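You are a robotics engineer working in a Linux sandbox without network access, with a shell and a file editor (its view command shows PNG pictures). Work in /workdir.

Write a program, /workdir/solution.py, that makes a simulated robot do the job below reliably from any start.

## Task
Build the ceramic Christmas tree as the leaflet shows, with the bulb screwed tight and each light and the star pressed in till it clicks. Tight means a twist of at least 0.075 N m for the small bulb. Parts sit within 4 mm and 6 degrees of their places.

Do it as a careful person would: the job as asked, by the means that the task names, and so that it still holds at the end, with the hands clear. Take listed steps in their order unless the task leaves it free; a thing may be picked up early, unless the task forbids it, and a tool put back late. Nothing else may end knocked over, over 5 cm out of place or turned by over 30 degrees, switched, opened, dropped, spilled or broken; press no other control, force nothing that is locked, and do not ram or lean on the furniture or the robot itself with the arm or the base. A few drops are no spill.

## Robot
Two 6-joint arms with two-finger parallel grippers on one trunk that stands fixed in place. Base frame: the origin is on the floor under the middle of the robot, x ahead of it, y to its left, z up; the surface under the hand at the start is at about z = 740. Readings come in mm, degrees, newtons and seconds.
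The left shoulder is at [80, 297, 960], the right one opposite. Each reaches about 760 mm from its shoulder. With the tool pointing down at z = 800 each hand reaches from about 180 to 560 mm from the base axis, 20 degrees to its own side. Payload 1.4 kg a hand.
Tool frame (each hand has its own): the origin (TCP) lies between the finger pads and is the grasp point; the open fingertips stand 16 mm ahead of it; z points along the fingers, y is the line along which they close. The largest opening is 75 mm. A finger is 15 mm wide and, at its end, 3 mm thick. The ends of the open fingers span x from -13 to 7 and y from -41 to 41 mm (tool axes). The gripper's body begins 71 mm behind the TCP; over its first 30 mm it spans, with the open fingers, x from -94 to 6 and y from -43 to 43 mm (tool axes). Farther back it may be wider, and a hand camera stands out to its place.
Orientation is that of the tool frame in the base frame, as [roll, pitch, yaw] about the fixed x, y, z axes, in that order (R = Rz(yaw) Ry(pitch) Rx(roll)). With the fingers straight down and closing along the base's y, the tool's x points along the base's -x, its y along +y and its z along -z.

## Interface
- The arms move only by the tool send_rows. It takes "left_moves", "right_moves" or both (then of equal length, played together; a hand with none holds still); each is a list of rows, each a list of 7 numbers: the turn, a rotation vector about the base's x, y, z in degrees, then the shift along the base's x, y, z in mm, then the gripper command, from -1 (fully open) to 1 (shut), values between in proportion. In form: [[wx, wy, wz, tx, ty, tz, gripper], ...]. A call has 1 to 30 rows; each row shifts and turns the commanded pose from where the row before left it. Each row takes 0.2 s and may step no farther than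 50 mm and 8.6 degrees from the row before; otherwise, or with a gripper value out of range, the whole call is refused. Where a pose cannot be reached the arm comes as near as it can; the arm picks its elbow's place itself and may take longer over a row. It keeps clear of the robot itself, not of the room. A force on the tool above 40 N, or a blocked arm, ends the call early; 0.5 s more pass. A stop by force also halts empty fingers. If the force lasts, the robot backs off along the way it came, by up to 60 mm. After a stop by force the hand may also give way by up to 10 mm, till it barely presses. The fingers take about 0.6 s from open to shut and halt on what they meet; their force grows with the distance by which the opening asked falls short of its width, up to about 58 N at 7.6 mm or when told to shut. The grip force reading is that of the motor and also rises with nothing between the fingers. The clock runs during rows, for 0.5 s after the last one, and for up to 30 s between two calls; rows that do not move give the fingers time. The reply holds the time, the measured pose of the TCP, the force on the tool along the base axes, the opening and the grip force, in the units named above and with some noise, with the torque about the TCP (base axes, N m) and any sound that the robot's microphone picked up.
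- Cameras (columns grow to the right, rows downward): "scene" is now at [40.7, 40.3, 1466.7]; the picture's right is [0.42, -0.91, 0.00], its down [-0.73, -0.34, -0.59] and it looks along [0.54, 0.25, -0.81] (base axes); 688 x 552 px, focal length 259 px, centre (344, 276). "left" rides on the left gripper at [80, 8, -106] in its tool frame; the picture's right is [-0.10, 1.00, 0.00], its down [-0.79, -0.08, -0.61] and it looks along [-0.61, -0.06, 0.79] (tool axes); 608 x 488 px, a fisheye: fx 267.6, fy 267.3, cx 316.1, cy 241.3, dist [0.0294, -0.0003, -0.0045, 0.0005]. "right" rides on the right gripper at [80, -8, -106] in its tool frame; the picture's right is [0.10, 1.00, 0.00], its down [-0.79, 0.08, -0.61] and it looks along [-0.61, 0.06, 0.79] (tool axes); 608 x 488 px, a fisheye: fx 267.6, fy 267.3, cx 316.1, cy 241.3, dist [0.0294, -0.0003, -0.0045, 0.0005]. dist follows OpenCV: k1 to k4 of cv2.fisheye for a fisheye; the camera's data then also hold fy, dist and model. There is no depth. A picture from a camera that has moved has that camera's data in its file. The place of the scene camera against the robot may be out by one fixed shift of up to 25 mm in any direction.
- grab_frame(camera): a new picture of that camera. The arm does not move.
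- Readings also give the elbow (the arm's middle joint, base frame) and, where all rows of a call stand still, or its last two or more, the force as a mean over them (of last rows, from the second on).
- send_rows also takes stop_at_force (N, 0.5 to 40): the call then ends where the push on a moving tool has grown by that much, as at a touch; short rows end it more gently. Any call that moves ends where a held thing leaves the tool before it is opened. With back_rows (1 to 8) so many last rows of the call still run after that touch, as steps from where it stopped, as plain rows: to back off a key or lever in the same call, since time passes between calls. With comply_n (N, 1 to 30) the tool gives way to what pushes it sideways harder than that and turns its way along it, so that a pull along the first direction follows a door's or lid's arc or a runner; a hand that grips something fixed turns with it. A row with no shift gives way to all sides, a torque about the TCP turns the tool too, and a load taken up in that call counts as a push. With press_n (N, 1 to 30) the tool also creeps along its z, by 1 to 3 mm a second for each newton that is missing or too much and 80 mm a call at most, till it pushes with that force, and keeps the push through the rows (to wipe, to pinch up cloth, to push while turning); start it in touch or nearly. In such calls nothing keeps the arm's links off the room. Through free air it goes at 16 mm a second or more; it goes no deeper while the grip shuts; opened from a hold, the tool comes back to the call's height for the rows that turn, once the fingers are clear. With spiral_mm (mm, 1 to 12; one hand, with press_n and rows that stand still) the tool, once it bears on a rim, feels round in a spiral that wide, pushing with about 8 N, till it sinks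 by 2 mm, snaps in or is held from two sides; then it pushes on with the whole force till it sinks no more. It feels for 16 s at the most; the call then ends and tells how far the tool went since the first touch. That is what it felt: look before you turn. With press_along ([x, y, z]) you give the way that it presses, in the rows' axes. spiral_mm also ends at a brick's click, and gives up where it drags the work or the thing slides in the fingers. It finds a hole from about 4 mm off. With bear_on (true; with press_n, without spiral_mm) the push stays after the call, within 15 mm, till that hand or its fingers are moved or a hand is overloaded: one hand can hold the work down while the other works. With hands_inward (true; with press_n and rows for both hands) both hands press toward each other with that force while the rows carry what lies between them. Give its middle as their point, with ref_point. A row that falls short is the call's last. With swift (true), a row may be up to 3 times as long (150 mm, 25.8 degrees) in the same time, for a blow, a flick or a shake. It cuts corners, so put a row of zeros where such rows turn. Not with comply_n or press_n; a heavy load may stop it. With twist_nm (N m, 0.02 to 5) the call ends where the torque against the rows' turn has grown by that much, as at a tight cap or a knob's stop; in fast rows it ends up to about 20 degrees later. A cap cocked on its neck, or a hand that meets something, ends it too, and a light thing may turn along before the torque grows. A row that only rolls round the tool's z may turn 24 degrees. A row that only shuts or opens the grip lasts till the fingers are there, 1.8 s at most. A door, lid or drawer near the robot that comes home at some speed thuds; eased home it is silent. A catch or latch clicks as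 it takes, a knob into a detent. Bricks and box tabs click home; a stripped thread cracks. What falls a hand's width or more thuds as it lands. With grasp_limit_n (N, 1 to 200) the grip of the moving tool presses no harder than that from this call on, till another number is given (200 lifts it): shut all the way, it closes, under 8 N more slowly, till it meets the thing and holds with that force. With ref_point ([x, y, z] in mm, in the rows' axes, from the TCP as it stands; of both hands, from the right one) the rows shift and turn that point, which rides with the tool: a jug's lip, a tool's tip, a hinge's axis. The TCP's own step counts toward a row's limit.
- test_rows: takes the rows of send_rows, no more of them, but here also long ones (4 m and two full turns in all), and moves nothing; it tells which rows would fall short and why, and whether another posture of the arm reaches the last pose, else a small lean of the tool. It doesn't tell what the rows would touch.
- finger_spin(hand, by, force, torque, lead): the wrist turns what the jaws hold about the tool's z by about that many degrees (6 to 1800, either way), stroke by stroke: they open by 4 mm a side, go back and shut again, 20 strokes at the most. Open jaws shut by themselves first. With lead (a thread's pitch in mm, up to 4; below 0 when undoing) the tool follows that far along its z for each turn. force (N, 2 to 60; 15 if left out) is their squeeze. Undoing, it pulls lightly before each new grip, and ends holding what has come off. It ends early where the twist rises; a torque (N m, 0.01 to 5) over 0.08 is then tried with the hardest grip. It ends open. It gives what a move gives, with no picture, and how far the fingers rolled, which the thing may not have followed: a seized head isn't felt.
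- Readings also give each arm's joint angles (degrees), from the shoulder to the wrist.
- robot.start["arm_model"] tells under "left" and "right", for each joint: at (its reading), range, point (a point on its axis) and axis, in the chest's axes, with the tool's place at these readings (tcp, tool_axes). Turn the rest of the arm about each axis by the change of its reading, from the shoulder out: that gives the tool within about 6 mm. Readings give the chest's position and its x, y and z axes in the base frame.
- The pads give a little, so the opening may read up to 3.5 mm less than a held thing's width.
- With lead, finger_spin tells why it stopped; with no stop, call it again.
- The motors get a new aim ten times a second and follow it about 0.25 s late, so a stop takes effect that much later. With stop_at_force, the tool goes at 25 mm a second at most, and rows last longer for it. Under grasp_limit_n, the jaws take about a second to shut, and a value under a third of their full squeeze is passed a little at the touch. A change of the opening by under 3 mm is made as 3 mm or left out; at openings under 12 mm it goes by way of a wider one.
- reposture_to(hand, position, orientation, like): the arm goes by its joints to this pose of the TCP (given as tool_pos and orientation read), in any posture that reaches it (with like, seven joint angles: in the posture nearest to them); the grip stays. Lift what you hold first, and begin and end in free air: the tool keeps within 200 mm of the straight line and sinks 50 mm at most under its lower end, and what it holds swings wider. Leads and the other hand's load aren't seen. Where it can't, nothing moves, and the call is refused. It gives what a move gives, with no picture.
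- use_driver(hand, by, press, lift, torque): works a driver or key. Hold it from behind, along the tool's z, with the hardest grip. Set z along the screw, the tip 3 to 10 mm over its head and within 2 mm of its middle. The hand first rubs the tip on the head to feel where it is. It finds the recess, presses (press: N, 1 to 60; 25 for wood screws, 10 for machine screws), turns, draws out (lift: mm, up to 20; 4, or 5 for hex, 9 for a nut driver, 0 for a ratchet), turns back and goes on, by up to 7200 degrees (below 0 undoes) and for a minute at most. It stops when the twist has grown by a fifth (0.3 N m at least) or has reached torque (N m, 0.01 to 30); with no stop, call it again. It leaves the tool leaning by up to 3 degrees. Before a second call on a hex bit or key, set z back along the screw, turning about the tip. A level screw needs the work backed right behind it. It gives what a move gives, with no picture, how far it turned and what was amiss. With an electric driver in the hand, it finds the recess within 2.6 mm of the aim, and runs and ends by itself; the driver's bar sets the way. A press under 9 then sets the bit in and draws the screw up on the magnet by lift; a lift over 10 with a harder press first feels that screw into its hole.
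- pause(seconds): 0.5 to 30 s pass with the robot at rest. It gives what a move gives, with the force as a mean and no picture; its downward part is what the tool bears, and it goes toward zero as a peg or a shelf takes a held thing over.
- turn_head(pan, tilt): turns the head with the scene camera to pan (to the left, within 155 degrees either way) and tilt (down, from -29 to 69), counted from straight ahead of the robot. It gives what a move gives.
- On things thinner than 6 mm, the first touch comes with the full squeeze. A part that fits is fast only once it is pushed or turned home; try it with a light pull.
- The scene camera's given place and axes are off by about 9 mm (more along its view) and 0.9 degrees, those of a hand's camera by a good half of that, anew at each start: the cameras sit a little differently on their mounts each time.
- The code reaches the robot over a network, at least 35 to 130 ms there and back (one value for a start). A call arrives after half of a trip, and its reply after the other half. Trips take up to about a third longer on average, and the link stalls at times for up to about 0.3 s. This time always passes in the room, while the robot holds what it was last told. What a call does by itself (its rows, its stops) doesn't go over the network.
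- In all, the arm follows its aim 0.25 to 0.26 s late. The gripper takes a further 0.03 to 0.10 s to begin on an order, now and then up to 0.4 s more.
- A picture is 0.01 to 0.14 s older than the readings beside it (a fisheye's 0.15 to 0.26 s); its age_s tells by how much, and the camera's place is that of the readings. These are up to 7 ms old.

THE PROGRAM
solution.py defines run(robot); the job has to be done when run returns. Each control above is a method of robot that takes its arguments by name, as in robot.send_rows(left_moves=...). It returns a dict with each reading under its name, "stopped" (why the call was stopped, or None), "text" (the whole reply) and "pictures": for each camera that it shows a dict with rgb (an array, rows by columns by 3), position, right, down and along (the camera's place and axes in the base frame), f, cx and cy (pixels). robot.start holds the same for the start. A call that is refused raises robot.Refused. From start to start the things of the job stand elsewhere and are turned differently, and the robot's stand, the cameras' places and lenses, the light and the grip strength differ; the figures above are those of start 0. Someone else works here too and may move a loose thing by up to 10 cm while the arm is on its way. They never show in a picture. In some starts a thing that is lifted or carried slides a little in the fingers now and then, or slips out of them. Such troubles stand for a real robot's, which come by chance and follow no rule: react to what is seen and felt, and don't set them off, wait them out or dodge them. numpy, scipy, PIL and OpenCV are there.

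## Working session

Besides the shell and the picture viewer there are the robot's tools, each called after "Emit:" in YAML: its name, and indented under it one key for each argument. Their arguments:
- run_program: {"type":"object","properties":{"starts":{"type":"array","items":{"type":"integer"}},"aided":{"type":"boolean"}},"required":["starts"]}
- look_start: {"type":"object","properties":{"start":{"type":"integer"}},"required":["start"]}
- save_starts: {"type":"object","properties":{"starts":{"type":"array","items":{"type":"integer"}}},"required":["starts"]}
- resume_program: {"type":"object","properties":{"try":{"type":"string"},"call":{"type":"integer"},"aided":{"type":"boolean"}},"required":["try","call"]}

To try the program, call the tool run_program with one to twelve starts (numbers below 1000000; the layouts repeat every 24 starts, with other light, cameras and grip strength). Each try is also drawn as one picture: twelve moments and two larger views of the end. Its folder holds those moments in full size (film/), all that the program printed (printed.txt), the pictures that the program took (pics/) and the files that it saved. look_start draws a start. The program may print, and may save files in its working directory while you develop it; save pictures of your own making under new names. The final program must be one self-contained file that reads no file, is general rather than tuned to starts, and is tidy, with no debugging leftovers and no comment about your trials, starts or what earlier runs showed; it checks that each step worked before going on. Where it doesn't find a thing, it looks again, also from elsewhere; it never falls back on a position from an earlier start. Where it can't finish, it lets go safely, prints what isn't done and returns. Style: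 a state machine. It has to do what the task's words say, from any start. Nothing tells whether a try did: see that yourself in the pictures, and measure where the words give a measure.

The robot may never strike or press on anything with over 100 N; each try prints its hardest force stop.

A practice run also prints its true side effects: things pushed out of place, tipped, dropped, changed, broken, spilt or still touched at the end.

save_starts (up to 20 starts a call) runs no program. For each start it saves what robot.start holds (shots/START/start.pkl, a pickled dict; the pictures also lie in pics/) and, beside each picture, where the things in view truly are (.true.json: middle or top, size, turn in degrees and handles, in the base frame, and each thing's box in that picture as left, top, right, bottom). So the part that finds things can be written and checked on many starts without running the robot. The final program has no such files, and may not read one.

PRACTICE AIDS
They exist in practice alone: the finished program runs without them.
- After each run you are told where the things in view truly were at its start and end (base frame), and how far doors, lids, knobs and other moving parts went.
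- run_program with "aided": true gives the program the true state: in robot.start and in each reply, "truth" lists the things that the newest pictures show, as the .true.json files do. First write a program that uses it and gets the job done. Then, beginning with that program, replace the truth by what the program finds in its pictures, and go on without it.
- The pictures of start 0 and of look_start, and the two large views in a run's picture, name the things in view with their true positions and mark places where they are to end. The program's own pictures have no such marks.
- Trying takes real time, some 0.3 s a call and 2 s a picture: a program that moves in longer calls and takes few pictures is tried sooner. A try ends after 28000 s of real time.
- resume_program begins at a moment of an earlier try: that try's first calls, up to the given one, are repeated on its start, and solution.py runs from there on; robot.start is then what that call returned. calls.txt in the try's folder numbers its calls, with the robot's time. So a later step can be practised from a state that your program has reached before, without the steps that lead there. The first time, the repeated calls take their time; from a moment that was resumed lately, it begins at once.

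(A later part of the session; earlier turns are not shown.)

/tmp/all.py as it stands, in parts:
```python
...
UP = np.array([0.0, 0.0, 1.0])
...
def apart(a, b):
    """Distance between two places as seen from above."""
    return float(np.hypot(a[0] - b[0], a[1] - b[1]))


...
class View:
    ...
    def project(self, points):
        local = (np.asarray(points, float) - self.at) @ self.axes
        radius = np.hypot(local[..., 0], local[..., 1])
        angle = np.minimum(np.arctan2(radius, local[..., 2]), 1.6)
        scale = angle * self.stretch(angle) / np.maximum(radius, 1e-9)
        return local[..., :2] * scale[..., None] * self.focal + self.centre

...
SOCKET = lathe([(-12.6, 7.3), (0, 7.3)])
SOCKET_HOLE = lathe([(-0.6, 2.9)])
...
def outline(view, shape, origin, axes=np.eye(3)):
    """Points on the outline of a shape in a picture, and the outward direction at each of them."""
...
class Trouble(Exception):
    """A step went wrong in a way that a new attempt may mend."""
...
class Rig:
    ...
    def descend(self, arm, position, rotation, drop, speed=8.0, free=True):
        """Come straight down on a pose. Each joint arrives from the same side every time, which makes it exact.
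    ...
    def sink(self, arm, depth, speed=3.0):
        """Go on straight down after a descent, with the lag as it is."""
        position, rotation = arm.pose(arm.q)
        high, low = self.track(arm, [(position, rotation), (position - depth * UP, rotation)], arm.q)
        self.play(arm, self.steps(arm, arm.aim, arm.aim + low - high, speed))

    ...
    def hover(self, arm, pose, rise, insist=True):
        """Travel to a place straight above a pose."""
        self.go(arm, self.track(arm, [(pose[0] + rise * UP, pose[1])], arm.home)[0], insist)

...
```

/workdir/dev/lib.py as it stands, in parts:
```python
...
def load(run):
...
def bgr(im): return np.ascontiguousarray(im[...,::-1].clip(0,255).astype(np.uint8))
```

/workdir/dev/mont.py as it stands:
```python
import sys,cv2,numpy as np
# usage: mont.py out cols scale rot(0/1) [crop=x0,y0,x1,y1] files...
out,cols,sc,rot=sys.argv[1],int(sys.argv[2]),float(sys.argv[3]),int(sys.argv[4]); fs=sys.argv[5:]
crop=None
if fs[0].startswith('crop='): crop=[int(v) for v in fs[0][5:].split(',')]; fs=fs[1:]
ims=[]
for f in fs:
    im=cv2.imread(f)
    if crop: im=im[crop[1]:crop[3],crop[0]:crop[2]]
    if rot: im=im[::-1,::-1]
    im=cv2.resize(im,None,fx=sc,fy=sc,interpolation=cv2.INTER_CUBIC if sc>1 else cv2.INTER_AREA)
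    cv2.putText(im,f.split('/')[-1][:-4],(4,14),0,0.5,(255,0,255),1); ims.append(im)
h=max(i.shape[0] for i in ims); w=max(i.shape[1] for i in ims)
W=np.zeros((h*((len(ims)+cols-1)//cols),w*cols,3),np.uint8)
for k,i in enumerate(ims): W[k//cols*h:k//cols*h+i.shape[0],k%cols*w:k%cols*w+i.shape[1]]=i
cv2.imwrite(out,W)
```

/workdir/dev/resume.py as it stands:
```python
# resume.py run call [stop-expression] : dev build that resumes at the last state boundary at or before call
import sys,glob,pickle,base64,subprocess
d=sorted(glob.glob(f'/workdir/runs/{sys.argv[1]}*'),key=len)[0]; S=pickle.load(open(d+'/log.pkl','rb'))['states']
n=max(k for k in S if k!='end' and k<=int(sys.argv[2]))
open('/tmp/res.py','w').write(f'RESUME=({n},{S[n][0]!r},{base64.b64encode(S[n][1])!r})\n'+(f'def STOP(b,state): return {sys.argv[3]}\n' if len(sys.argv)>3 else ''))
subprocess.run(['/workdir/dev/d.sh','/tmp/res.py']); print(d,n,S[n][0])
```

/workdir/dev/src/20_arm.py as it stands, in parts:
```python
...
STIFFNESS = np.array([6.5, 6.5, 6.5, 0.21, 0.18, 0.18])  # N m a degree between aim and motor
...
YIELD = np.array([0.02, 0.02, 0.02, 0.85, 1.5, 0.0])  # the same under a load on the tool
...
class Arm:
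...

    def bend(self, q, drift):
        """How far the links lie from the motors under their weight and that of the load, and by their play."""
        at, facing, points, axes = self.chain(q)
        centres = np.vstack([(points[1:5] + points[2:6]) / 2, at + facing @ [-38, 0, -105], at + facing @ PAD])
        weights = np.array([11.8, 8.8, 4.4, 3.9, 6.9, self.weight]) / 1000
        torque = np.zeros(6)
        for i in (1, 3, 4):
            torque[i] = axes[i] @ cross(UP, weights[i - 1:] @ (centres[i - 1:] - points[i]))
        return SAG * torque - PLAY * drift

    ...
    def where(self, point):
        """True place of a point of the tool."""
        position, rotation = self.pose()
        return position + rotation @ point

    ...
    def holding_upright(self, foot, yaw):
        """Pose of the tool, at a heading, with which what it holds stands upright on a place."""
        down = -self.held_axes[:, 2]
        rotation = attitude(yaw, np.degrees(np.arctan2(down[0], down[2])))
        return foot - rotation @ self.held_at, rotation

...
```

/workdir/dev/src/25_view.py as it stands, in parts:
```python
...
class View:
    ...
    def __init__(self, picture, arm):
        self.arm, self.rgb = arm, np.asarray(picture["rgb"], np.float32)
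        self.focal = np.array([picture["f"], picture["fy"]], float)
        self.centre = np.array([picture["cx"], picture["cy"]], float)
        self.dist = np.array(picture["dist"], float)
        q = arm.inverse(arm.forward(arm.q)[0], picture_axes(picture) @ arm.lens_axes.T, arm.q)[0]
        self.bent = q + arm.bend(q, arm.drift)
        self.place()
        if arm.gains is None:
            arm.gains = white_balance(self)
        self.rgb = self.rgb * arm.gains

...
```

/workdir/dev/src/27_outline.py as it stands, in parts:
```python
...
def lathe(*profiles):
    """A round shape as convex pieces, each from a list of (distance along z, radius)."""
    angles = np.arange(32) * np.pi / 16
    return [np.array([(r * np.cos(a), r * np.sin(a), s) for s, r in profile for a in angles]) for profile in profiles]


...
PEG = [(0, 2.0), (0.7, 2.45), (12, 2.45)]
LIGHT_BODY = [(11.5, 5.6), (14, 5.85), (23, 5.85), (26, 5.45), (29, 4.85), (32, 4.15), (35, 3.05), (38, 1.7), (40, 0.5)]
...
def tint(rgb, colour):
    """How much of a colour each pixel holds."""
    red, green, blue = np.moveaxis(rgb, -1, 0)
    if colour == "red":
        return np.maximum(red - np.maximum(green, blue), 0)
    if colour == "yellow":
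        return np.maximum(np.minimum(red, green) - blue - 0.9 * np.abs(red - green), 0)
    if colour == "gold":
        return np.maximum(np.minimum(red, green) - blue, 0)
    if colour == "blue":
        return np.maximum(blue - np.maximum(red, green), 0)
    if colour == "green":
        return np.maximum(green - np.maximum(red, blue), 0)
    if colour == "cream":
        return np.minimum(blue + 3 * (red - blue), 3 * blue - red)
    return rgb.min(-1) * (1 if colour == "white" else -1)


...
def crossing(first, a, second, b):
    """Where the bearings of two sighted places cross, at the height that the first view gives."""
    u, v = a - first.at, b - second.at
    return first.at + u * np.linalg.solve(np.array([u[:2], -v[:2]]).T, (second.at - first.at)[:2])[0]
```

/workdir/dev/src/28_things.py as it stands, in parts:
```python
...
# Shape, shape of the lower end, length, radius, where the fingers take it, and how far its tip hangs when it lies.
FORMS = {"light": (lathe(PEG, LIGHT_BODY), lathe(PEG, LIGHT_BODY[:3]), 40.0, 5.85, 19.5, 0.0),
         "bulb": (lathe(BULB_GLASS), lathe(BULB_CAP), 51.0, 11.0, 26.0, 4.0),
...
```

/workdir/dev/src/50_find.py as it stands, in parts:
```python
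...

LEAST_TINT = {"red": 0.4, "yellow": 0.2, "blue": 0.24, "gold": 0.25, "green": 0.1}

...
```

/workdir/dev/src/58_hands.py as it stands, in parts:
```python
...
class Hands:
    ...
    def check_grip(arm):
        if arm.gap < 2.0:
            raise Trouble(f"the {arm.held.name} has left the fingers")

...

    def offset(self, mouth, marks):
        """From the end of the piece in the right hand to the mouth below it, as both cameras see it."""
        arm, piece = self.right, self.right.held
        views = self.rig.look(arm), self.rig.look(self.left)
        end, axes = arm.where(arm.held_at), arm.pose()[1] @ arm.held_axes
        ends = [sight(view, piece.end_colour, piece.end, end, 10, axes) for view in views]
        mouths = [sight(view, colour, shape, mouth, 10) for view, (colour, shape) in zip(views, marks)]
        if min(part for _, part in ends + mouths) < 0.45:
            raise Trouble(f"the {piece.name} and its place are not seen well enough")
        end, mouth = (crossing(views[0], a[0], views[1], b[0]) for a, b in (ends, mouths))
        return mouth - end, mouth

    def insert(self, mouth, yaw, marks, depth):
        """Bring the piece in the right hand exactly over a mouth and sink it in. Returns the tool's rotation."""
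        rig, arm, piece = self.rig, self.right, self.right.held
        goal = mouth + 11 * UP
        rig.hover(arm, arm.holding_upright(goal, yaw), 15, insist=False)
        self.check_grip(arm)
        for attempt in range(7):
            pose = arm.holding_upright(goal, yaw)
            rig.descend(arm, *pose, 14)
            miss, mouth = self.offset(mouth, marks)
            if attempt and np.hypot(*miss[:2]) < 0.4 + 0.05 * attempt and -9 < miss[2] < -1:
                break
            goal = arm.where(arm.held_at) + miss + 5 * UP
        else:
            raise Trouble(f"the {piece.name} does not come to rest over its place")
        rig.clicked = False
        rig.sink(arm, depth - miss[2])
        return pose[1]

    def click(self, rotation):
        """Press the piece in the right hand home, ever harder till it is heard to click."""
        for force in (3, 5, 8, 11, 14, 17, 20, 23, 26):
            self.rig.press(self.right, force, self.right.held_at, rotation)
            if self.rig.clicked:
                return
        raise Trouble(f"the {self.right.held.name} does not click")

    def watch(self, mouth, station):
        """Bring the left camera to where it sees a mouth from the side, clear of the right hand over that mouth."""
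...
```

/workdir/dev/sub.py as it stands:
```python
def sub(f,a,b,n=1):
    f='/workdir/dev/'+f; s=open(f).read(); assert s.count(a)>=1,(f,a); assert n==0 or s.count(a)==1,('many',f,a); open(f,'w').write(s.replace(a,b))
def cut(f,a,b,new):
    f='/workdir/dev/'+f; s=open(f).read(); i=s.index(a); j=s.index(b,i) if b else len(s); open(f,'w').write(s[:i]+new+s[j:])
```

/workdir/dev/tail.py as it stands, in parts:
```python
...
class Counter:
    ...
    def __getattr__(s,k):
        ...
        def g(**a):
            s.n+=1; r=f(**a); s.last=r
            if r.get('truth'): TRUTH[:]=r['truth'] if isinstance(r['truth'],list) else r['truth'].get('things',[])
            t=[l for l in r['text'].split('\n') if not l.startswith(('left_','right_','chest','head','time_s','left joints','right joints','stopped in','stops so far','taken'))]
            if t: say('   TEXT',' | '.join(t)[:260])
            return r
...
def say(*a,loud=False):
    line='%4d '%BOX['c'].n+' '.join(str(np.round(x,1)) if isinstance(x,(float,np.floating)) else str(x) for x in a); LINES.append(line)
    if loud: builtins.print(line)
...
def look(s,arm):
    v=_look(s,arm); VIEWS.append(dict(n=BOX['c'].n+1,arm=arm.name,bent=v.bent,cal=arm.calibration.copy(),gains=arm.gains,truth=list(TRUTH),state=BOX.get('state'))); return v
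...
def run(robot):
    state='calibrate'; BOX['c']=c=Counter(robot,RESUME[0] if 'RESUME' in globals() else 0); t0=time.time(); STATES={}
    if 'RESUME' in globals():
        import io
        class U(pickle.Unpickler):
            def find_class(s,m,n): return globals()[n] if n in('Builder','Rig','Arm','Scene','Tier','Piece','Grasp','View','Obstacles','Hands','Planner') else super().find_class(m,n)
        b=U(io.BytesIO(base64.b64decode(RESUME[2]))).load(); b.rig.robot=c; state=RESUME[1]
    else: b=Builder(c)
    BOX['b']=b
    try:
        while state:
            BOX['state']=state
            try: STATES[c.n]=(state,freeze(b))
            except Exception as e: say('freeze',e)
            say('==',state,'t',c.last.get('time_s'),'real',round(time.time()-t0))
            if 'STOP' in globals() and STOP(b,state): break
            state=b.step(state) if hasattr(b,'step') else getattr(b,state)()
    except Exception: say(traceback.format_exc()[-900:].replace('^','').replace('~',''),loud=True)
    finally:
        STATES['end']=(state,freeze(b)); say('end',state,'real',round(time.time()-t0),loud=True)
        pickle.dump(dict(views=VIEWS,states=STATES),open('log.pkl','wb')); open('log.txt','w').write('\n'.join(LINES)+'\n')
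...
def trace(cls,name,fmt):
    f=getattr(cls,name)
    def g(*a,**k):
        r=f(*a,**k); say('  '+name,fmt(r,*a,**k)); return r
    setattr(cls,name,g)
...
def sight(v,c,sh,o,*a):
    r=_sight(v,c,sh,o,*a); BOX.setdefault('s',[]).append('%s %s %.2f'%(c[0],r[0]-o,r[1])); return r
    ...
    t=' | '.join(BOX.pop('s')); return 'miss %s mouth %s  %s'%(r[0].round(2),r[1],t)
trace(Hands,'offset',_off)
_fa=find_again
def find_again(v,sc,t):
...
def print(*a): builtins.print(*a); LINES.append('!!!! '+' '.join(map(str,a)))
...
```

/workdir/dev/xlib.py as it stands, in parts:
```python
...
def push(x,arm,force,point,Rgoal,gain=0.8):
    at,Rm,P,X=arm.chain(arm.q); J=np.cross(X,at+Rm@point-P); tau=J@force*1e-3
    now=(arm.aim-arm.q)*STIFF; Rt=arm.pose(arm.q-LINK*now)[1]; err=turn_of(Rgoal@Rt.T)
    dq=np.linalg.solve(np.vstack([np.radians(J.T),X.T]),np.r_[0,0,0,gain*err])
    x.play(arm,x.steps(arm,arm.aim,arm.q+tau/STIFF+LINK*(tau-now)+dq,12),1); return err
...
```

```bash
cd /workdir; cat runs/032_start0/log.txt | cut -c1-250 | head -58; python3 dev/mont.py /tmp/m.png 2 3 1 crop=190,130,450,330 $(ls runs/032_start0/pics/*.png | sort -t/ -k4 -n | tail -4)
```

```text
 215 == stack t 526.7 real 0
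 216   jaws l 75 -> 74.6 (0 N) F [2.1 0.2 0.7]
 218   again base True [467.2 196.2 782. ] d [ 0.8 -4.8  0. ] yaw -5.4 0.0 [([454.0, 203.0, 763.0], -89.0, 0, [740.0, 787.0])]
 218  take large tier [452.6 435.8 805.7] left 19 20 75
 220   again large tier True [451.6 435.9 806.6] d [-1.   0.2  0.9] yaw -0.7 0.1 [([435.0, 441.0, 776.0], -180.0, 0, [740.0, 812.0])]
 221   descend l at [448.4 434.8 816. ] err [ 0.5  1.4 -1. ] F [-1.1 -1.   0.2]
 222   jaws l 0 -> 48.2 (58 N) F [-0.3 -1.1  8.2]
 223   lift l gap 48.2 F [ 0.   0.3 -5.2]
 225   descend l at [468.3 196.  870. ] err [-0.3  0.2  0.8] F [-1.   1.3 -3.9]
 226   descend l at [468.3 196.  852. ] err [-0.3  1.  -0.2] F [ 0.1 -1.1 -2.8]
 227   press l 1 at [471.2 196.2 842.2] F [-1.1 -1.  -3.9]
 228   press l 3 at [471.2 196.7 841.6] F [ 0.5 -0.2  2.7]
 229   press l 0 at [471.6 196.5 841.8] F [-1.6 -0.9 -0.9]
 229   stand [467.2 196.2 775. ] high -0.9
 230   jaws l 75 -> 74.9 (0 N) F [ 1.1 -1.   0.1]
 231 == choose t 555.0 real 47
 231 == light t 555.0 real 47
 231  take red light [409.9 -51.8 764.2] right 105 -25 28.7
 232   jaws r 50 -> 50.4 (0 N) F [ 0.6 -0.1  1. ]
 235   again red light True [409.8 -54.6 764.2] d [-0.1 -2.8  0. ] yaw 105.5 0.2 [([401.0, -47.0, 765.0], -164.0, 90, [757.0, 773.0])]
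 236   jaws r 28.7 -> 28.6 (0 N) F [1.5 1.2 0.8]
 237   descend r at [408.  -48.1 775.6] err [-0.7  0.7  1.2] F [-2.1  0.4  3.1]
 238   jaws r 0 -> 10.6 (58 N) F [-2.2 -2.   2.8]
 239   lift r gap 10.6 F [ 0.   1.2 -1.1]
 239  take large tier [467.2 196.2 842. ] left -9 25 75
 241   again large tier True [467.5 195.9 841.1] d [ 0.3 -0.4 -0.9] yaw -38.9 0.0 [([453.0, 204.0, 811.0], 142.0, 0, [775.0, 847.0])]
 242   descend l at [463.4 196.5 850.2] err [-0.5  1.1 -0.3] F [ 0.3 -0.4  0. ]
 243   jaws l 0 -> 49.7 (58 N) F [-2.4  1.6  8.7]
 245   press l 7 at [463.7 200.1 840.9] F [ 2.3 -0.6  8.6]
 246   press l 14 at [463.6 200.8 839.9] F [-2.7 -0.8 14.3]
 247   press l 20 at [462.3 201.8 839. ] F [-0.8 -1.7 19.5]
 249   descend r at [405.2 115.9 834.2] err [ 1.1 -0.7  0.7] F [-0.2 -0.3  1. ]
 251   offset miss [ 3.3  2.1 -7.8] mouth [413.5 121.1 798.9]  r [-0.2  0.1 -2.3] 1.00 | r [-5.7  1.4 -4.5] 0.61 | w [ 2.4 -1.5  1.4] 0.98 | d [-1.2  1.9 -3. ] 1.00
 252   descend r at [409.7 117.1 832. ] err [-0.6  0.3 -0.4] F [-0.6 -0.7  0.8]
 254   offset miss [-2.6 -5.  -4.8] mouth [413.1 120.6 798.6]  r [-0.3  0.2 -2.3] 1.00 | r [-0.1 -5.7  8.5] 0.58 | w [-0.  -0.  -0.3] 0.97 | d [-1.3  3.7 -5.8] 1.00
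 255   descend r at [406.5 112.3 831.8] err [ 0.4 -0.3  0.5] F [ 0.2 -0.2  1.1]
 257   offset miss [ 2.6  5.8 -6.6] mouth [413.4 122.  797.6]  r [-0.3  0.2 -2.4] 1.00 | r [-5.6  1.4 -4.4] 0.66 | w [-0.5  0.3 -1. ] 0.98 | d [-0.4  4.3 -6.4] 1.00
 258   descend r at [409.6 117.8 830.7] err [ 0.6 -0.5 -0.9] F [-0.5 -0.4  0.8]
 260   offset miss [-4.8 -4.3 -3.1] mouth [412.5 121.9 798.4]  r [-0.3  0.2 -2.4] 1.00 | r [ 0.5 -5.5  8.3] 0.58 | w [-0.6  0.4  0.8] 0.96 | d [-1.6  2.9 -4.7] 1.00
 261   descend r at [405.4 113.  831.7] err [-0.1 -0.2  0.7] F [0.6 0.4 1.9]
 263   offset miss [-0.   0.6 -5.8] mouth [412.4 122.4 798.4]  r [-0.3  0.2 -2.4] 1.00 | r [ 0.4 -5.6  8.9] 0.65 | w [-0.3  0.2 -0.1] 0.98 | d [-0.8  3.5 -5.3] 1.00
 264   descend r at [405.3 113.5 831.6] err [0.4 0.3 0.6] F [-0.1 -0.5  1.9]
 266   offset miss [ 3.4  4.3 -5.5] mouth [412.7 121.8 798.7]  r [-0.2  0.1 -2.3] 1.00 | r [-5.8  1.6 -4.7] 0.66 | w [ 0.5 -0.3  0.3] 0.98 | d [-0.7  3.3 -5.1] 1.00
 267   descend r at [409.  118.  831.7] err [-0.4 -0.8 -0.2] F [ 1.  -0.5  0.6]
 269   offset miss [ 0.   0.7 -4.9] mouth [412.6 122.2 798.5]  r [-0.3  0.2 -2.3] 1.00 | r [-5.5  1.1 -3.9] 0.58 | w [-0.2  0.1 -0.1] 0.99 | d [-0.8  3.4 -5.3] 1.00
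 270   sink r 9.9 at [416.8 128.6 798.5] F [-5.2 -7.9  8.4]
 271   press r 3 at [415.7 128.2 799.1] F [2.8 2.4 0.7]
 272   press r 5 at [415.4 127.8 798.5] F [3.  4.2 1.4]
 273   press r 8 at [414.2 126.8 796.5] F [3.2 2.5 4. ]
 274   press r 11 at [413.2 125.8 794.9] F [5.3 6.1 5. ]
 275   press r 14 at [411.6 123.7 792.1] F [5.3 4.8 8.7]
 276   press r 17 at [411.1 122.  790.2] F [ 5.5  5.9 10.5]
 277   press r 20 at [410.1 120.1 788.4] F [ 6.1  7.3 12.7]
 278   press r 23 at [407.4 117.1 783.7] F [ 4.4  5.9 15.8]
!!!! light: the right arm was stopped: stopped in row 3 (right hand): the arm was blocked; the commanded pose is now the measured one
 279 == recover t 614.7 real 238
 279 Traceback (most recent call last):
  File "solution.py", line 1970, in run
```

View /tmp/m.png

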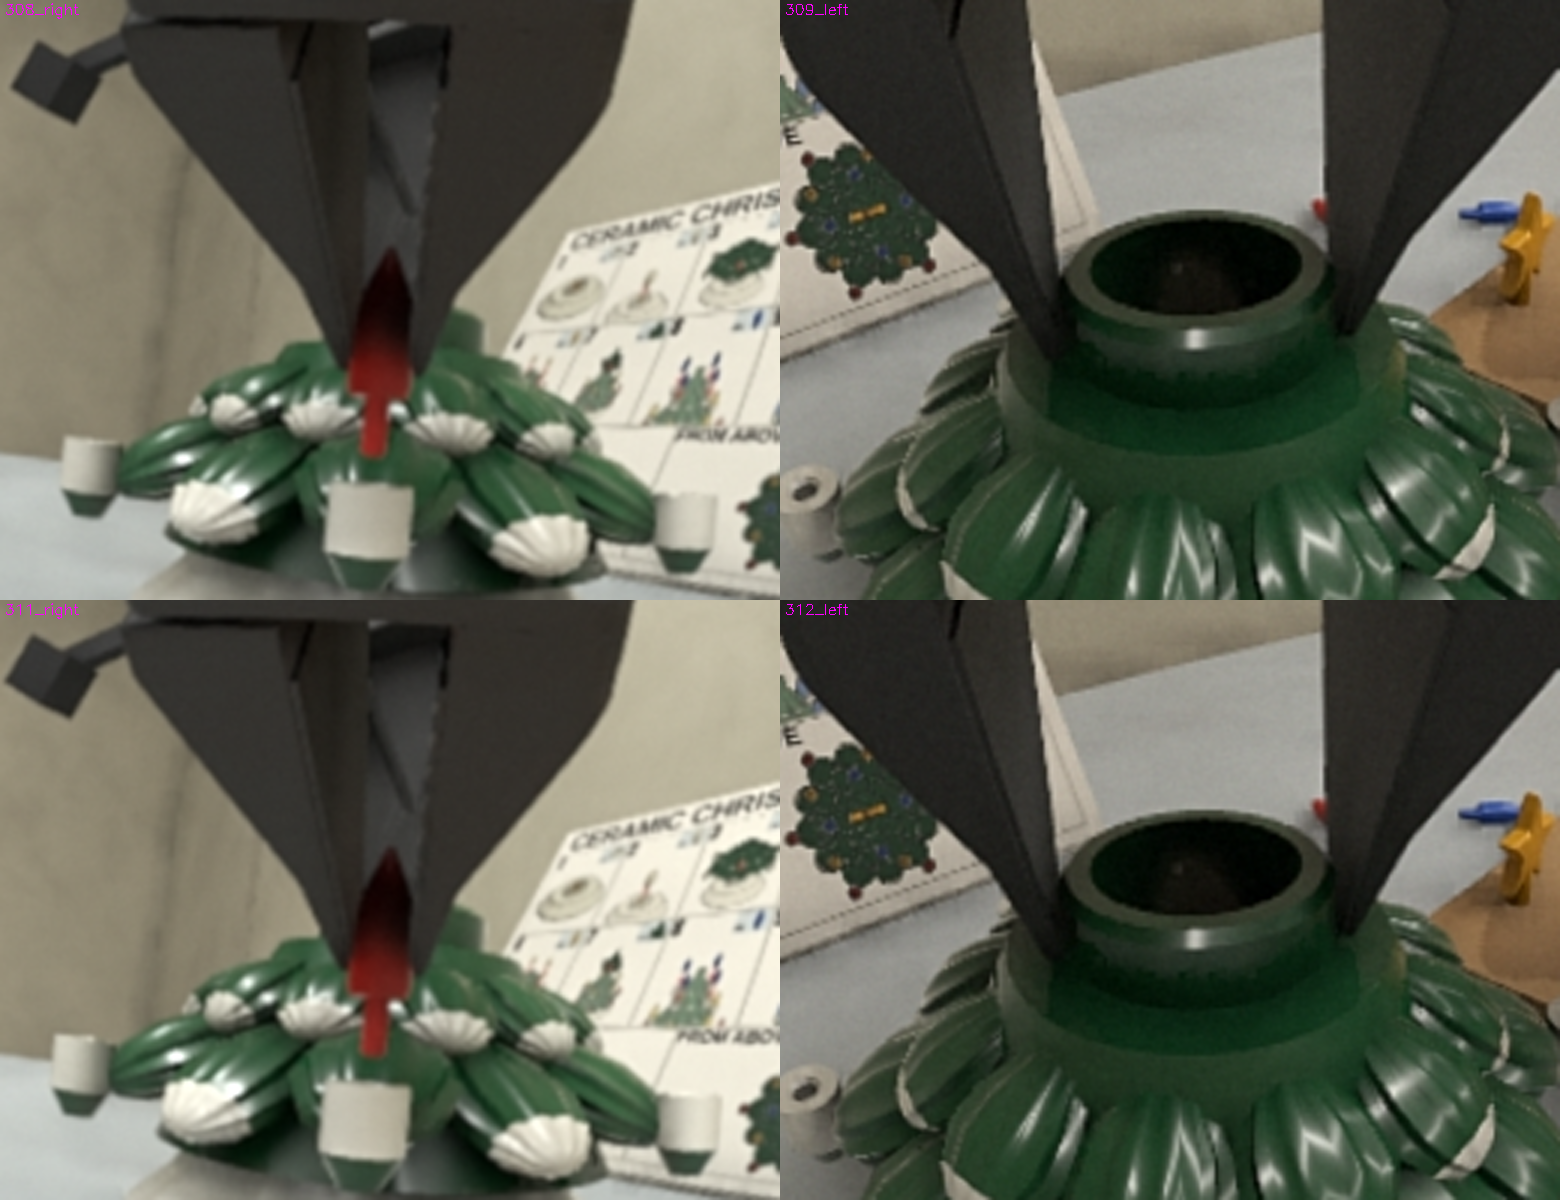

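```bash
cd /workdir/dev; cat >> lib.py <<'E'
def zoom(v,at,half=45,s=8,shapes=(),flip=True):
    c=v.project(at).astype(int); im=bgr(v.rgb); im=cv2.copyMakeBorder(im,100,100,100,100,0)
    im=cv2.resize(im[c[1]+100-half:c[1]+100+half,c[0]+100-half:c[0]+100+half],None,fx=s,fy=s,interpolation=cv2.INTER_CUBIC)
    for k,(sh,o,ax) in enumerate(shapes):
        for p in v.project(outline(v,sh,o,ax)[0]): cv2.circle(im,tuple(((p-c+half+.5)*s).astype(int)),1,[(255,0,255),(0,255,255),(255,255,0),(0,255,0)][k%4],-1)
    return np.ascontiguousarray(im[::-1,::-1]) if flip else im
def sheet(ims,cols,f='/tmp/m.png'):
    ims=list(ims)+[np.zeros_like(ims[0])]*(-len(ims)%cols); cv2.imwrite(f,np.vstack([np.hstack(ims[i:i+cols]) for i in range(0,len(ims),cols)]))
E
cat > t.py <<'E'
from lib import *
b,V,S=load('032_start0')
ims=[]
for k in (-14,-2):
    r,l=V[len(V)+k],V[len(V)+k+1]; a=b.right
    end=r.tool_at+r.tool_axes@a.held_at; ax=r.tool_axes@a.held_axes; m=np.array([412.6,122.2,798.5])
    for v in (r,l): ims.append(zoom(v,m+5*UP,shapes=[(a.held.end,end,ax),(SOCKET,m,np.eye(3)),(SOCKET_HOLE,m,np.eye(3))]))
    print(l.at,r.at,l.project(m))
sheet(ims,2)
E
python3 t.py
```

```text
[373.72 284.72 911.18] [327.1   -0.87 809.57] [179.01 198.98]
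[373.73 284.99 911.18] [330.22   0.7  806.18] [179.26 199.26]
```

View /tmp/m.png

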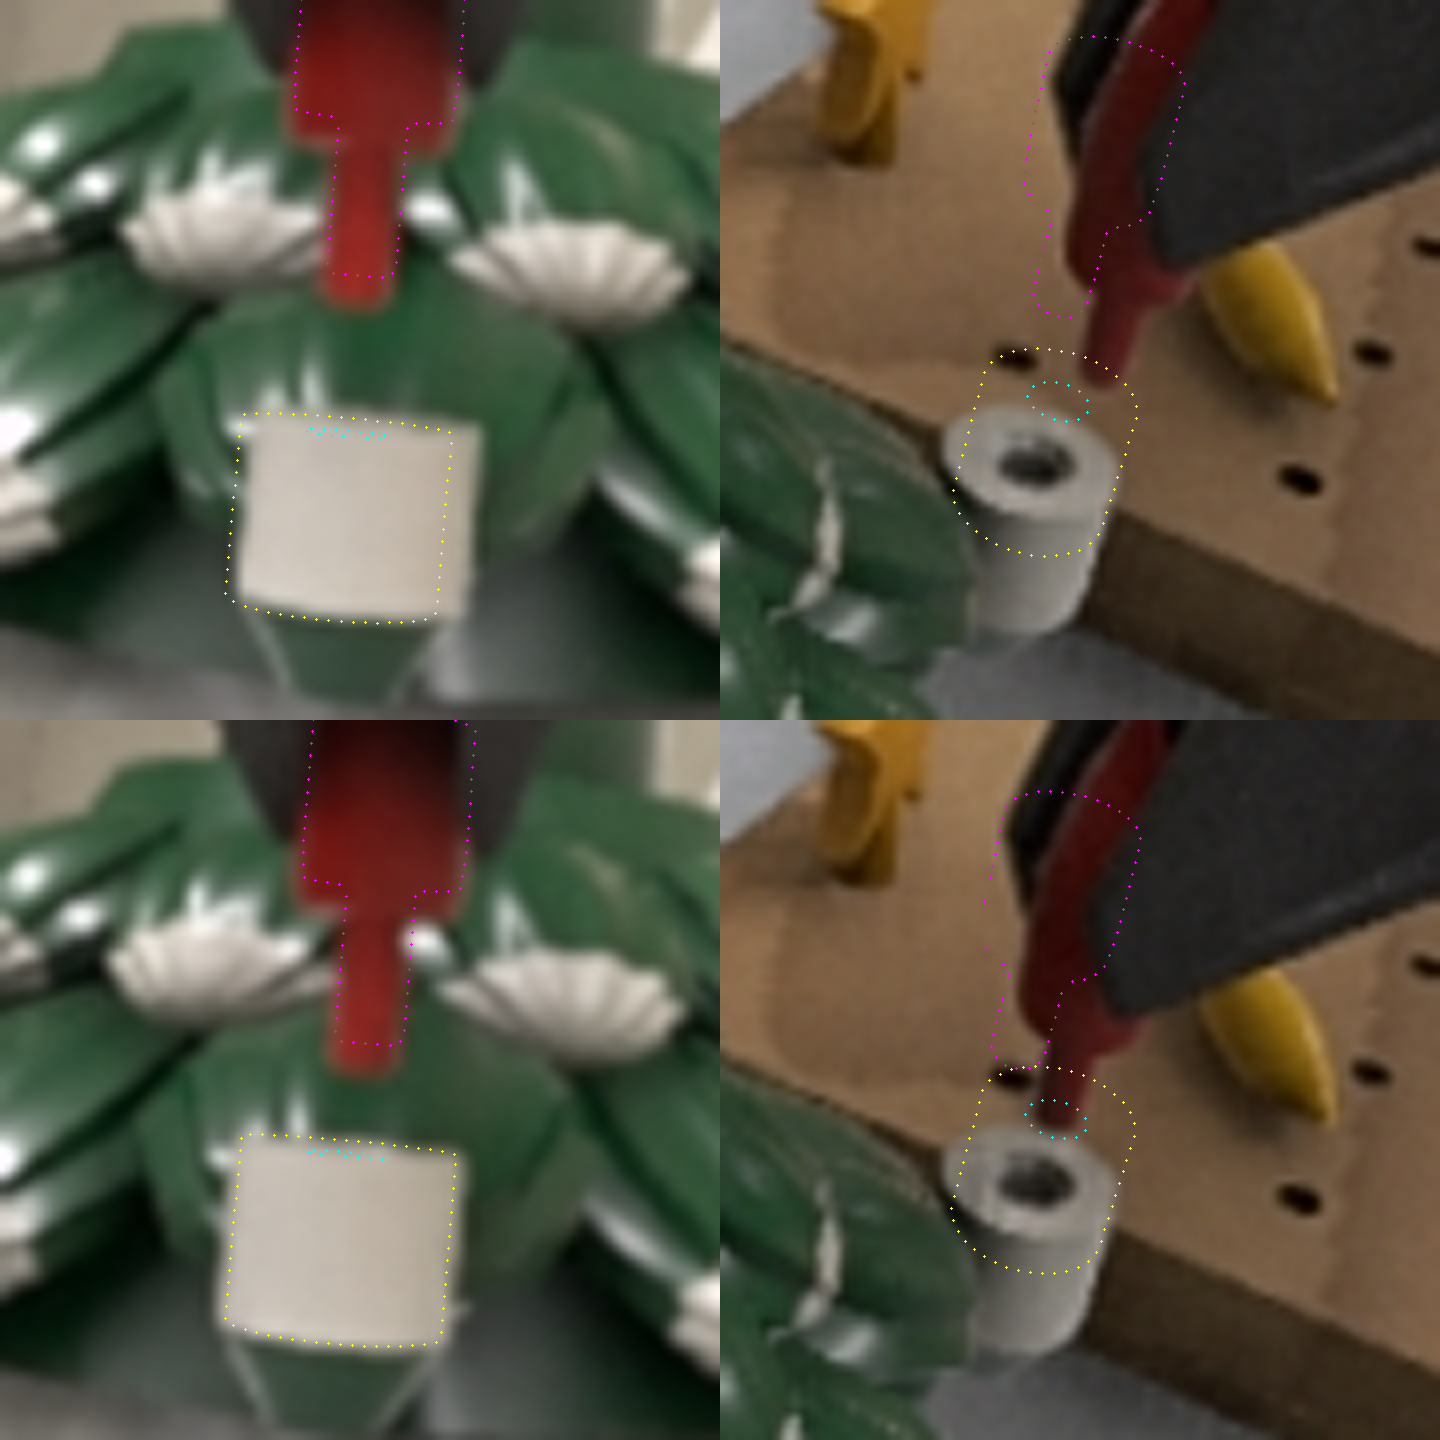

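```bash
cd /workdir/dev; cat > t.py <<'E'
from sub import *
sub('src/27_outline.py','np.maximum(red - np.maximum(green, blue), 0)','np.maximum(red - 1.45 * np.maximum(green, blue), 0)')
sub('src/50_find.py','"red": 0.4,','"red": 0.19,')
sub('src/28_things.py','lathe(PEG, LIGHT_BODY[:3])','lathe(PEG, [*LIGHT_BODY[:2], (17, 5.85)])')
sub('src/25_view.py','self.bent = q + arm.bend(q, arm.drift)','self.bent = q + arm.bend(q, arm.drift) - YIELD * arm.effort()')
sub('src/20_arm.py','''    def bend(self, q, drift):''','''    def effort(self):
        """What each joint gives toward a push."""
        return (self.aim - self.q) * STIFFNESS * bool(self.push)

    def bend(self, q, drift):''')
cut('src/58_hands.py','    def offset(self','    def click(self','''    def offset(self, mouth, marks):
        """From the end of the piece in the right hand to the mouth below it, as both cameras see it, and that mouth."""
        arm, piece = self.right, self.right.held
        near, far = self.rig.look(arm), self.rig.look(self.left)
        end, axes = near.tool_at + near.tool_axes @ arm.held_at, near.tool_axes @ arm.held_axes
        mouths = [sight(view, colour, shape, mouth, 10) for view, (colour, shape) in zip((near, far), marks)]
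        ends = [sight(near, piece.end_colour, piece.end, end, 10, axes)]
        ends.append(sight(far, piece.end_colour, piece.end, ends[0][0] + mouths[1][0] - mouths[0][0], 8, axes))
        if min(part for _, part in ends + mouths) < 0.45:
            raise Trouble(f"the {piece.name} and its place are not seen well enough")
        arm.held_at = near.tool_axes.T @ (ends[0][0] - near.tool_at)
        end, seen = (crossing(near, a[0], far, b[0]) for a, b in (ends, mouths))
        return seen - end, mouths[0][0]

    def depth(self, mouth, marks):
        """How far below a mouth the end of the piece in the right hand lies."""
        view = self.rig.look(self.right)
        end = view.tool_at + view.tool_axes @ self.right.held_at
        seen, part = sight(view, *marks[0], np.r_[end[:2], mouth[2]], 10)
        return seen[2] - end[2] if part > 0.45 and apart(seen, end) < 2.5 else 0.0

    def insert(self, mouth, yaw, marks, depth):
        """Bring the piece in the right hand exactly over a mouth and sink it in. Returns the tool's rotation."""
        rig, arm, piece = self.rig, self.right, self.right.held
        goal = mouth + 12 * UP
        rig.hover(arm, arm.holding_upright(goal, yaw), 15, insist=False)
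        self.check_grip(arm)
        for attempt in range(8):
            pose = arm.holding_upright(goal, yaw)
            for _ in range(3 if attempt else 1):
                rig.descend(arm, *pose, 14)
                if apart(arm.where(arm.held_at), goal) < 0.45:
                    break
            miss, mouth = self.offset(mouth, marks)
            goal = arm.where(arm.held_at) + miss + 4.5 * UP
            if attempt and np.hypot(*miss[:2]) < 0.6 + 0.05 * attempt and -8 < miss[2] < -1:
                rig.clicked = False
                rig.sink(arm, depth - miss[2])
                if rig.clicked or self.depth(mouth, marks) > 1.8:
                    return pose[1]
        raise Trouble(f"the {piece.name} does not find its way in")

''')
sub('tail.py',"s.n+=1; r=f(**a); s.last=r","s.n+=1; t0=time.time(); r=f(**a); s.last=r; T=BOX.setdefault('T',{}).setdefault(k,[0,0]); T[0]+=1; T[1]+=round(time.time()-t0,1)")
sub('tail.py',"round(time.time()-t0),loud=True)","round(time.time()-t0),{k:(v[0],round(v[1])) for k,v in BOX.get('T',{}).items()},loud=True)")
sub('tail.py',"trace(Hands,'offset',_off)","trace(Hands,'offset',_off)\ntrace(Hands,'depth',lambda r,*a:'%.1f %s'%(r,BOX.pop('s')))")
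sub('tail.py',"r=f(*a,**k); say('  '+name,fmt(r,*a,**k)); return r","""try: r=f(*a,**k)
        except Trouble: say('  '+name,'FAILED',BOX.pop('s','')); raise
        say('  '+name,fmt(r,*a,**k)); return r""")
E
python3 t.py; python3 resume.py 032_start0 231 "len(b.scene.tiers[0].filled)>=3"
```

```text
/workdir/runs/032_start0 231 light
```

Emit:
resume_program:
  try: "032_start0"
  call: 231
  aided: true

```text
start 0: the program ran to its end; ended at 634 s after 60 calls; force stops 0; side effects: tree large is still touched; tree red4 is still touched; picture: runs/033_start0/film.png
truly, at the start (base frame, mm): tree base middle [464.0, 243.0, 763.0], turned -87.0 degrees; large tree tier middle [435.0, 441.0, 776.0], turned -180.0 degrees; middle tree tier middle [317.0, 671.0, 773.0], turned 151.0 degrees; small tree tier middle [595.0, 642.0, 781.0], turned -55.0 degrees; small bulb middle [274.0, -16.0, 751.0], turned -138.0 degrees; red peg light middle [292.0, -171.0, 746.0], turned -46.0 degrees; red peg light middle [588.0, -11.0, 746.0], turned -21.0 degrees; red peg light middle [282.0, 133.0, 746.0], turned -61.0 degrees; red peg light middle [391.0, 132.0, 746.0], turned -155.0 degrees; red peg light middle [507.0, -215.0, 746.0], turned 58.0 degrees; yellow peg light middle [264.0, 220.0, 746.0], turned -22.0 degrees; yellow peg light middle [577.0, 218.0, 746.0], turned -156.0 degrees; yellow peg light middle [478.0, 112.0, 746.0], turned 149.0 degrees; yellow peg light middle [368.0, -179.0, 746.0], turned 52.0 degrees; yellow peg light middle [543.0, 124.0, 746.0], turned -164.0 degrees; blue peg light middle [340.0, 228.0, 746.0], turned -150.0 degrees
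truly, at the end (base frame, mm): tree base middle [454.0, 203.0, 763.0], turned -89.0 degrees; large tree tier middle [455.0, 203.0, 811.0], turned 112.0 degrees; middle tree tier middle [317.0, 671.0, 773.0], turned 151.0 degrees; red peg light middle [292.0, -171.0, 746.0], turned -46.0 degrees; red peg light middle [588.0, -11.0, 746.0], turned -21.0 degrees; red peg light middle [282.0, 133.0, 746.0], turned -61.0 degrees; red peg light middle [401.0, 132.0, 818.0], turned 160.0 degrees; red peg light middle [507.0, -215.0, 746.0], turned 58.0 degrees; yellow peg light middle [264.0, 220.0, 746.0], turned -22.0 degrees; yellow peg light middle [357.0, -4.0, 765.0], turned -135.0 degrees; yellow peg light middle [402.0, 36.0, 765.0], turned -137.0 degrees; blue peg light middle [445.0, -97.0, 765.0], turned -152.0 degrees; blue peg light middle [527.0, -73.0, 746.0], turned -132.0 degrees; blue peg light middle [235.0, 97.0, 746.0], turned -69.0 degrees; star middle [468.0, 26.0, 776.0], turned -90.0 degrees; peg block middle [403.0, -25.0, 749.0], turned -90.0 degrees
light: the red light does not find its way in
 291 Traceback (most recent call last):
  File "solution.py", line 1985, in run
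    state=b.step(state) if hasattr(b,'step') else getattr(b,state)()
          
  File "solution.py", line 1693, in step
    following = getattr(self, state)()
  File "solution.py", line 1934, in recover
    raise RuntimeError("recover")
RuntimeError: recover

 291 end recover real 263 {'send_rows': (38, 218), 'grab_frame': (22, 43)}
```

```bash
cd /workdir; cat runs/033_start0/log.txt | cut -c1-250 | head -50 | tail -40; cd dev; cat > t.py <<'E'
from lib import *
b,V,S=load('033_start0')
ims=[]
for k in range(-9,0):
    r=V[len(V)+k]; a=b.right;m=np.array([412.6,122.2,798.5])
    ims.append(zoom(r,m+5*UP,s=5))
sheet(ims,3)
E
python3 t.py
```

```text
 242   descend l at [463.2 197.3 850.3] err [-0.2  1.  -1.2] F [0.4 0.3 0.3]
 243   jaws l 0 -> 49.7 (58 N) F [-4.5  1.9  9.4]
 245   press l 7 at [462.9 199.9 841.4] F [2.9 0.3 6.6]
 246   press l 14 at [461.8 200.  840.1] F [ 0.7  0.7 15.8]
 247   press l 20 at [461.3 200.8 838.9] F [-3.   1.2 22.4]
 249   descend r at [403.6 117.7 835.5] err [ 0.9 -1.1  0.4] F [-0.4  1.2 -0.3]
 251   offset miss [ 2.6  0.2 -9.4] mouth [414.4 125.5 798.5]  w [ 2.8 -1.8  1. ] 0.97 | d [ 1.8 -0.3  1. ] 1.00 | r [-0.2  0.1 -1.9] 0.97 | r [-0.5 -0.9  1.1] 0.67
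 252   descend r at [407.2 116.7 831. ] err [-0.8 -0.  -1.1] F [-0.6 -0.5  0.6]
 253   descend r at [407.2 116.7 831. ] err [ 0.7 -0.6  0.4] F [-0.3  0.1  1.3]
 254   descend r at [407.2 116.7 831. ] err [-1.2  1.2 -0.9] F [ 0.7 -0.4  0.6]
 256   offset miss [-0.1 -0.4 -3.8] mouth [412.9 126.5 798.4]  w [-1.5  1.  -0.1] 0.98 | d [-1.3  0.  -0.4] 1.00 | r [-0.1  0.1  0.1] 1.00 | r [-0.5 -0.5  0.6] 0.67
 257   sink r 8.8 at [414.3 127.9 796.4] F [-4.5 -6.5  6.9]
 258   depth 0.7 ['w [ 0.2 -0.1 -1.4] 1.00']
 259   descend r at [405.7 117.5 830.8] err [ 0.7 -0.1  2. ] F [ 0.4 -0.5  0.2]
 260   descend r at [405.7 117.5 830.8] err [-0.1  0.1 -0.2] F [0.  0.3 1.3]
 262   offset miss [ 1.2 -0.6 -4.7] mouth [413.9 125.8 797.9]  w [ 1.  -0.7 -0.5] 0.98 | d [ 0.3 -0.3  0.5] 1.00 | r [ 0.1 -0.   0. ] 0.94 | r [-0.7 -0.4  0.3] 0.67
 263   descend r at [406.8 116.9 830.4] err [-0.1  0.6 -0. ] F [ 0.6 -1.1  1. ]
 264   descend r at [406.8 116.9 830.4] err [-0.7  0.2 -0.2] F [-0.2  0.2 -0.1]
 265   descend r at [406.8 116.9 830.4] err [ 0.9 -0.4 -0. ] F [0.  0.1 0.7]
 267   offset miss [-0.  -0.9 -4.5] mouth [415.1 125.  797.9]  w [ 1.2 -0.8 -0.1] 1.00 | d [-0.6 -0.4  0.3] 1.00 | r [-0.  0.  0.] 0.97 | r [-0.3 -0.4  0.5] 0.67
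 268   descend r at [407.7 115.6 830.4] err [-0.8  0.5  0.4] F [0.2 0.3 0.6]
 269   descend r at [407.7 115.6 830.4] err [-0.3  0.9 -0.4] F [-0.3  0.7  1.3]
 270   descend r at [407.7 115.6 830.4] err [-0.9  0.2  1. ] F [ 0.1 -0.3  1.2]
 272   offset miss [ 1.  -0.3 -5.6] mouth [415.2 124.9 797.7]  w [ 0.1 -0.1 -0.2] 0.98 | d [-1.6 -0.4  0. ] 1.00 | r [-0.  -0.  -0.1] 0.99 | r [-0.3 -0.3  0.3] 0.67
 273   descend r at [407.8 115.5 830.3] err [-0.8  0.6 -0.4] F [-0.1  0.6  0.2]
 274   descend r at [407.8 115.5 830.3] err [-0.5 -0.7 -0.7] F [-0.7 -0.2  0.8]
 275   descend r at [407.8 115.5 830.3] err [ 0.2 -0.2 -0.4] F [-0.3 -0.2  1.1]
 277   offset miss [-0.5  0.7 -4.6] mouth [414.8 125.2 797.3]  w [-0.5  0.3 -0.4] 0.98 | d [-1.8 -0.4 -0. ] 1.00 | r [0.  0.  0.1] 0.99 | r [-0.5  0.  -0.2] 0.67
 278   sink r 9.6 at [416.1 126.2 796.4] F [-6.  -6.6  7.1]
 279   depth 0.3 ['w [-0.  -0.  -0.6] 0.98']
 280   descend r at [407.5 115.9 829.8] err [0.2 0.9 1.3] F [-0.1 -0.2  1.1]
 281   descend r at [407.5 115.9 829.8] err [-0.1  0.  -0.1] F [-0.7  0.4  0.7]
 283   offset miss [-0.4  0.5 -3.4] mouth [414.2 125.6 798.4]  w [-0.6  0.4  1. ] 0.97 | d [-1.2 -0.6  0.5] 1.00 | r [-0.  -0.  -0.1] 0.99 | r [-0.4 -0.4  0.4] 0.67
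 284   sink r 8.4 at [415.8 126.7 796.9] F [-5.7 -6.5  8.3]
 285   depth 0.5 ['w [-0.1  0.1 -1. ] 0.98']
 286   descend r at [406.9 116.4 830.8] err [ 0.7 -0.6  0.4] F [-0.2  0.3  0.5]
 287   descend r at [406.9 116.4 830.8] err [-0.4 -0.   0.3] F [-0.1  0.6  0.4]
 289   offset miss [-0.1  0.2 -5.2] mouth [413.7 125.9 797.9]  w [-0.5  0.3 -0.4] 0.98 | d [-0.7 -0.2  0. ] 1.00 | r [0. 0. 0.] 1.00 | r [-0.4 -0.4  0.4] 0.68
 290   sink r 10.2 at [415.4 127.1 796.1] F [-5.1 -8.   8.5]
 291   depth 0.7 ['w [ 0.1 -0.1 -1.2] 0.98']
```

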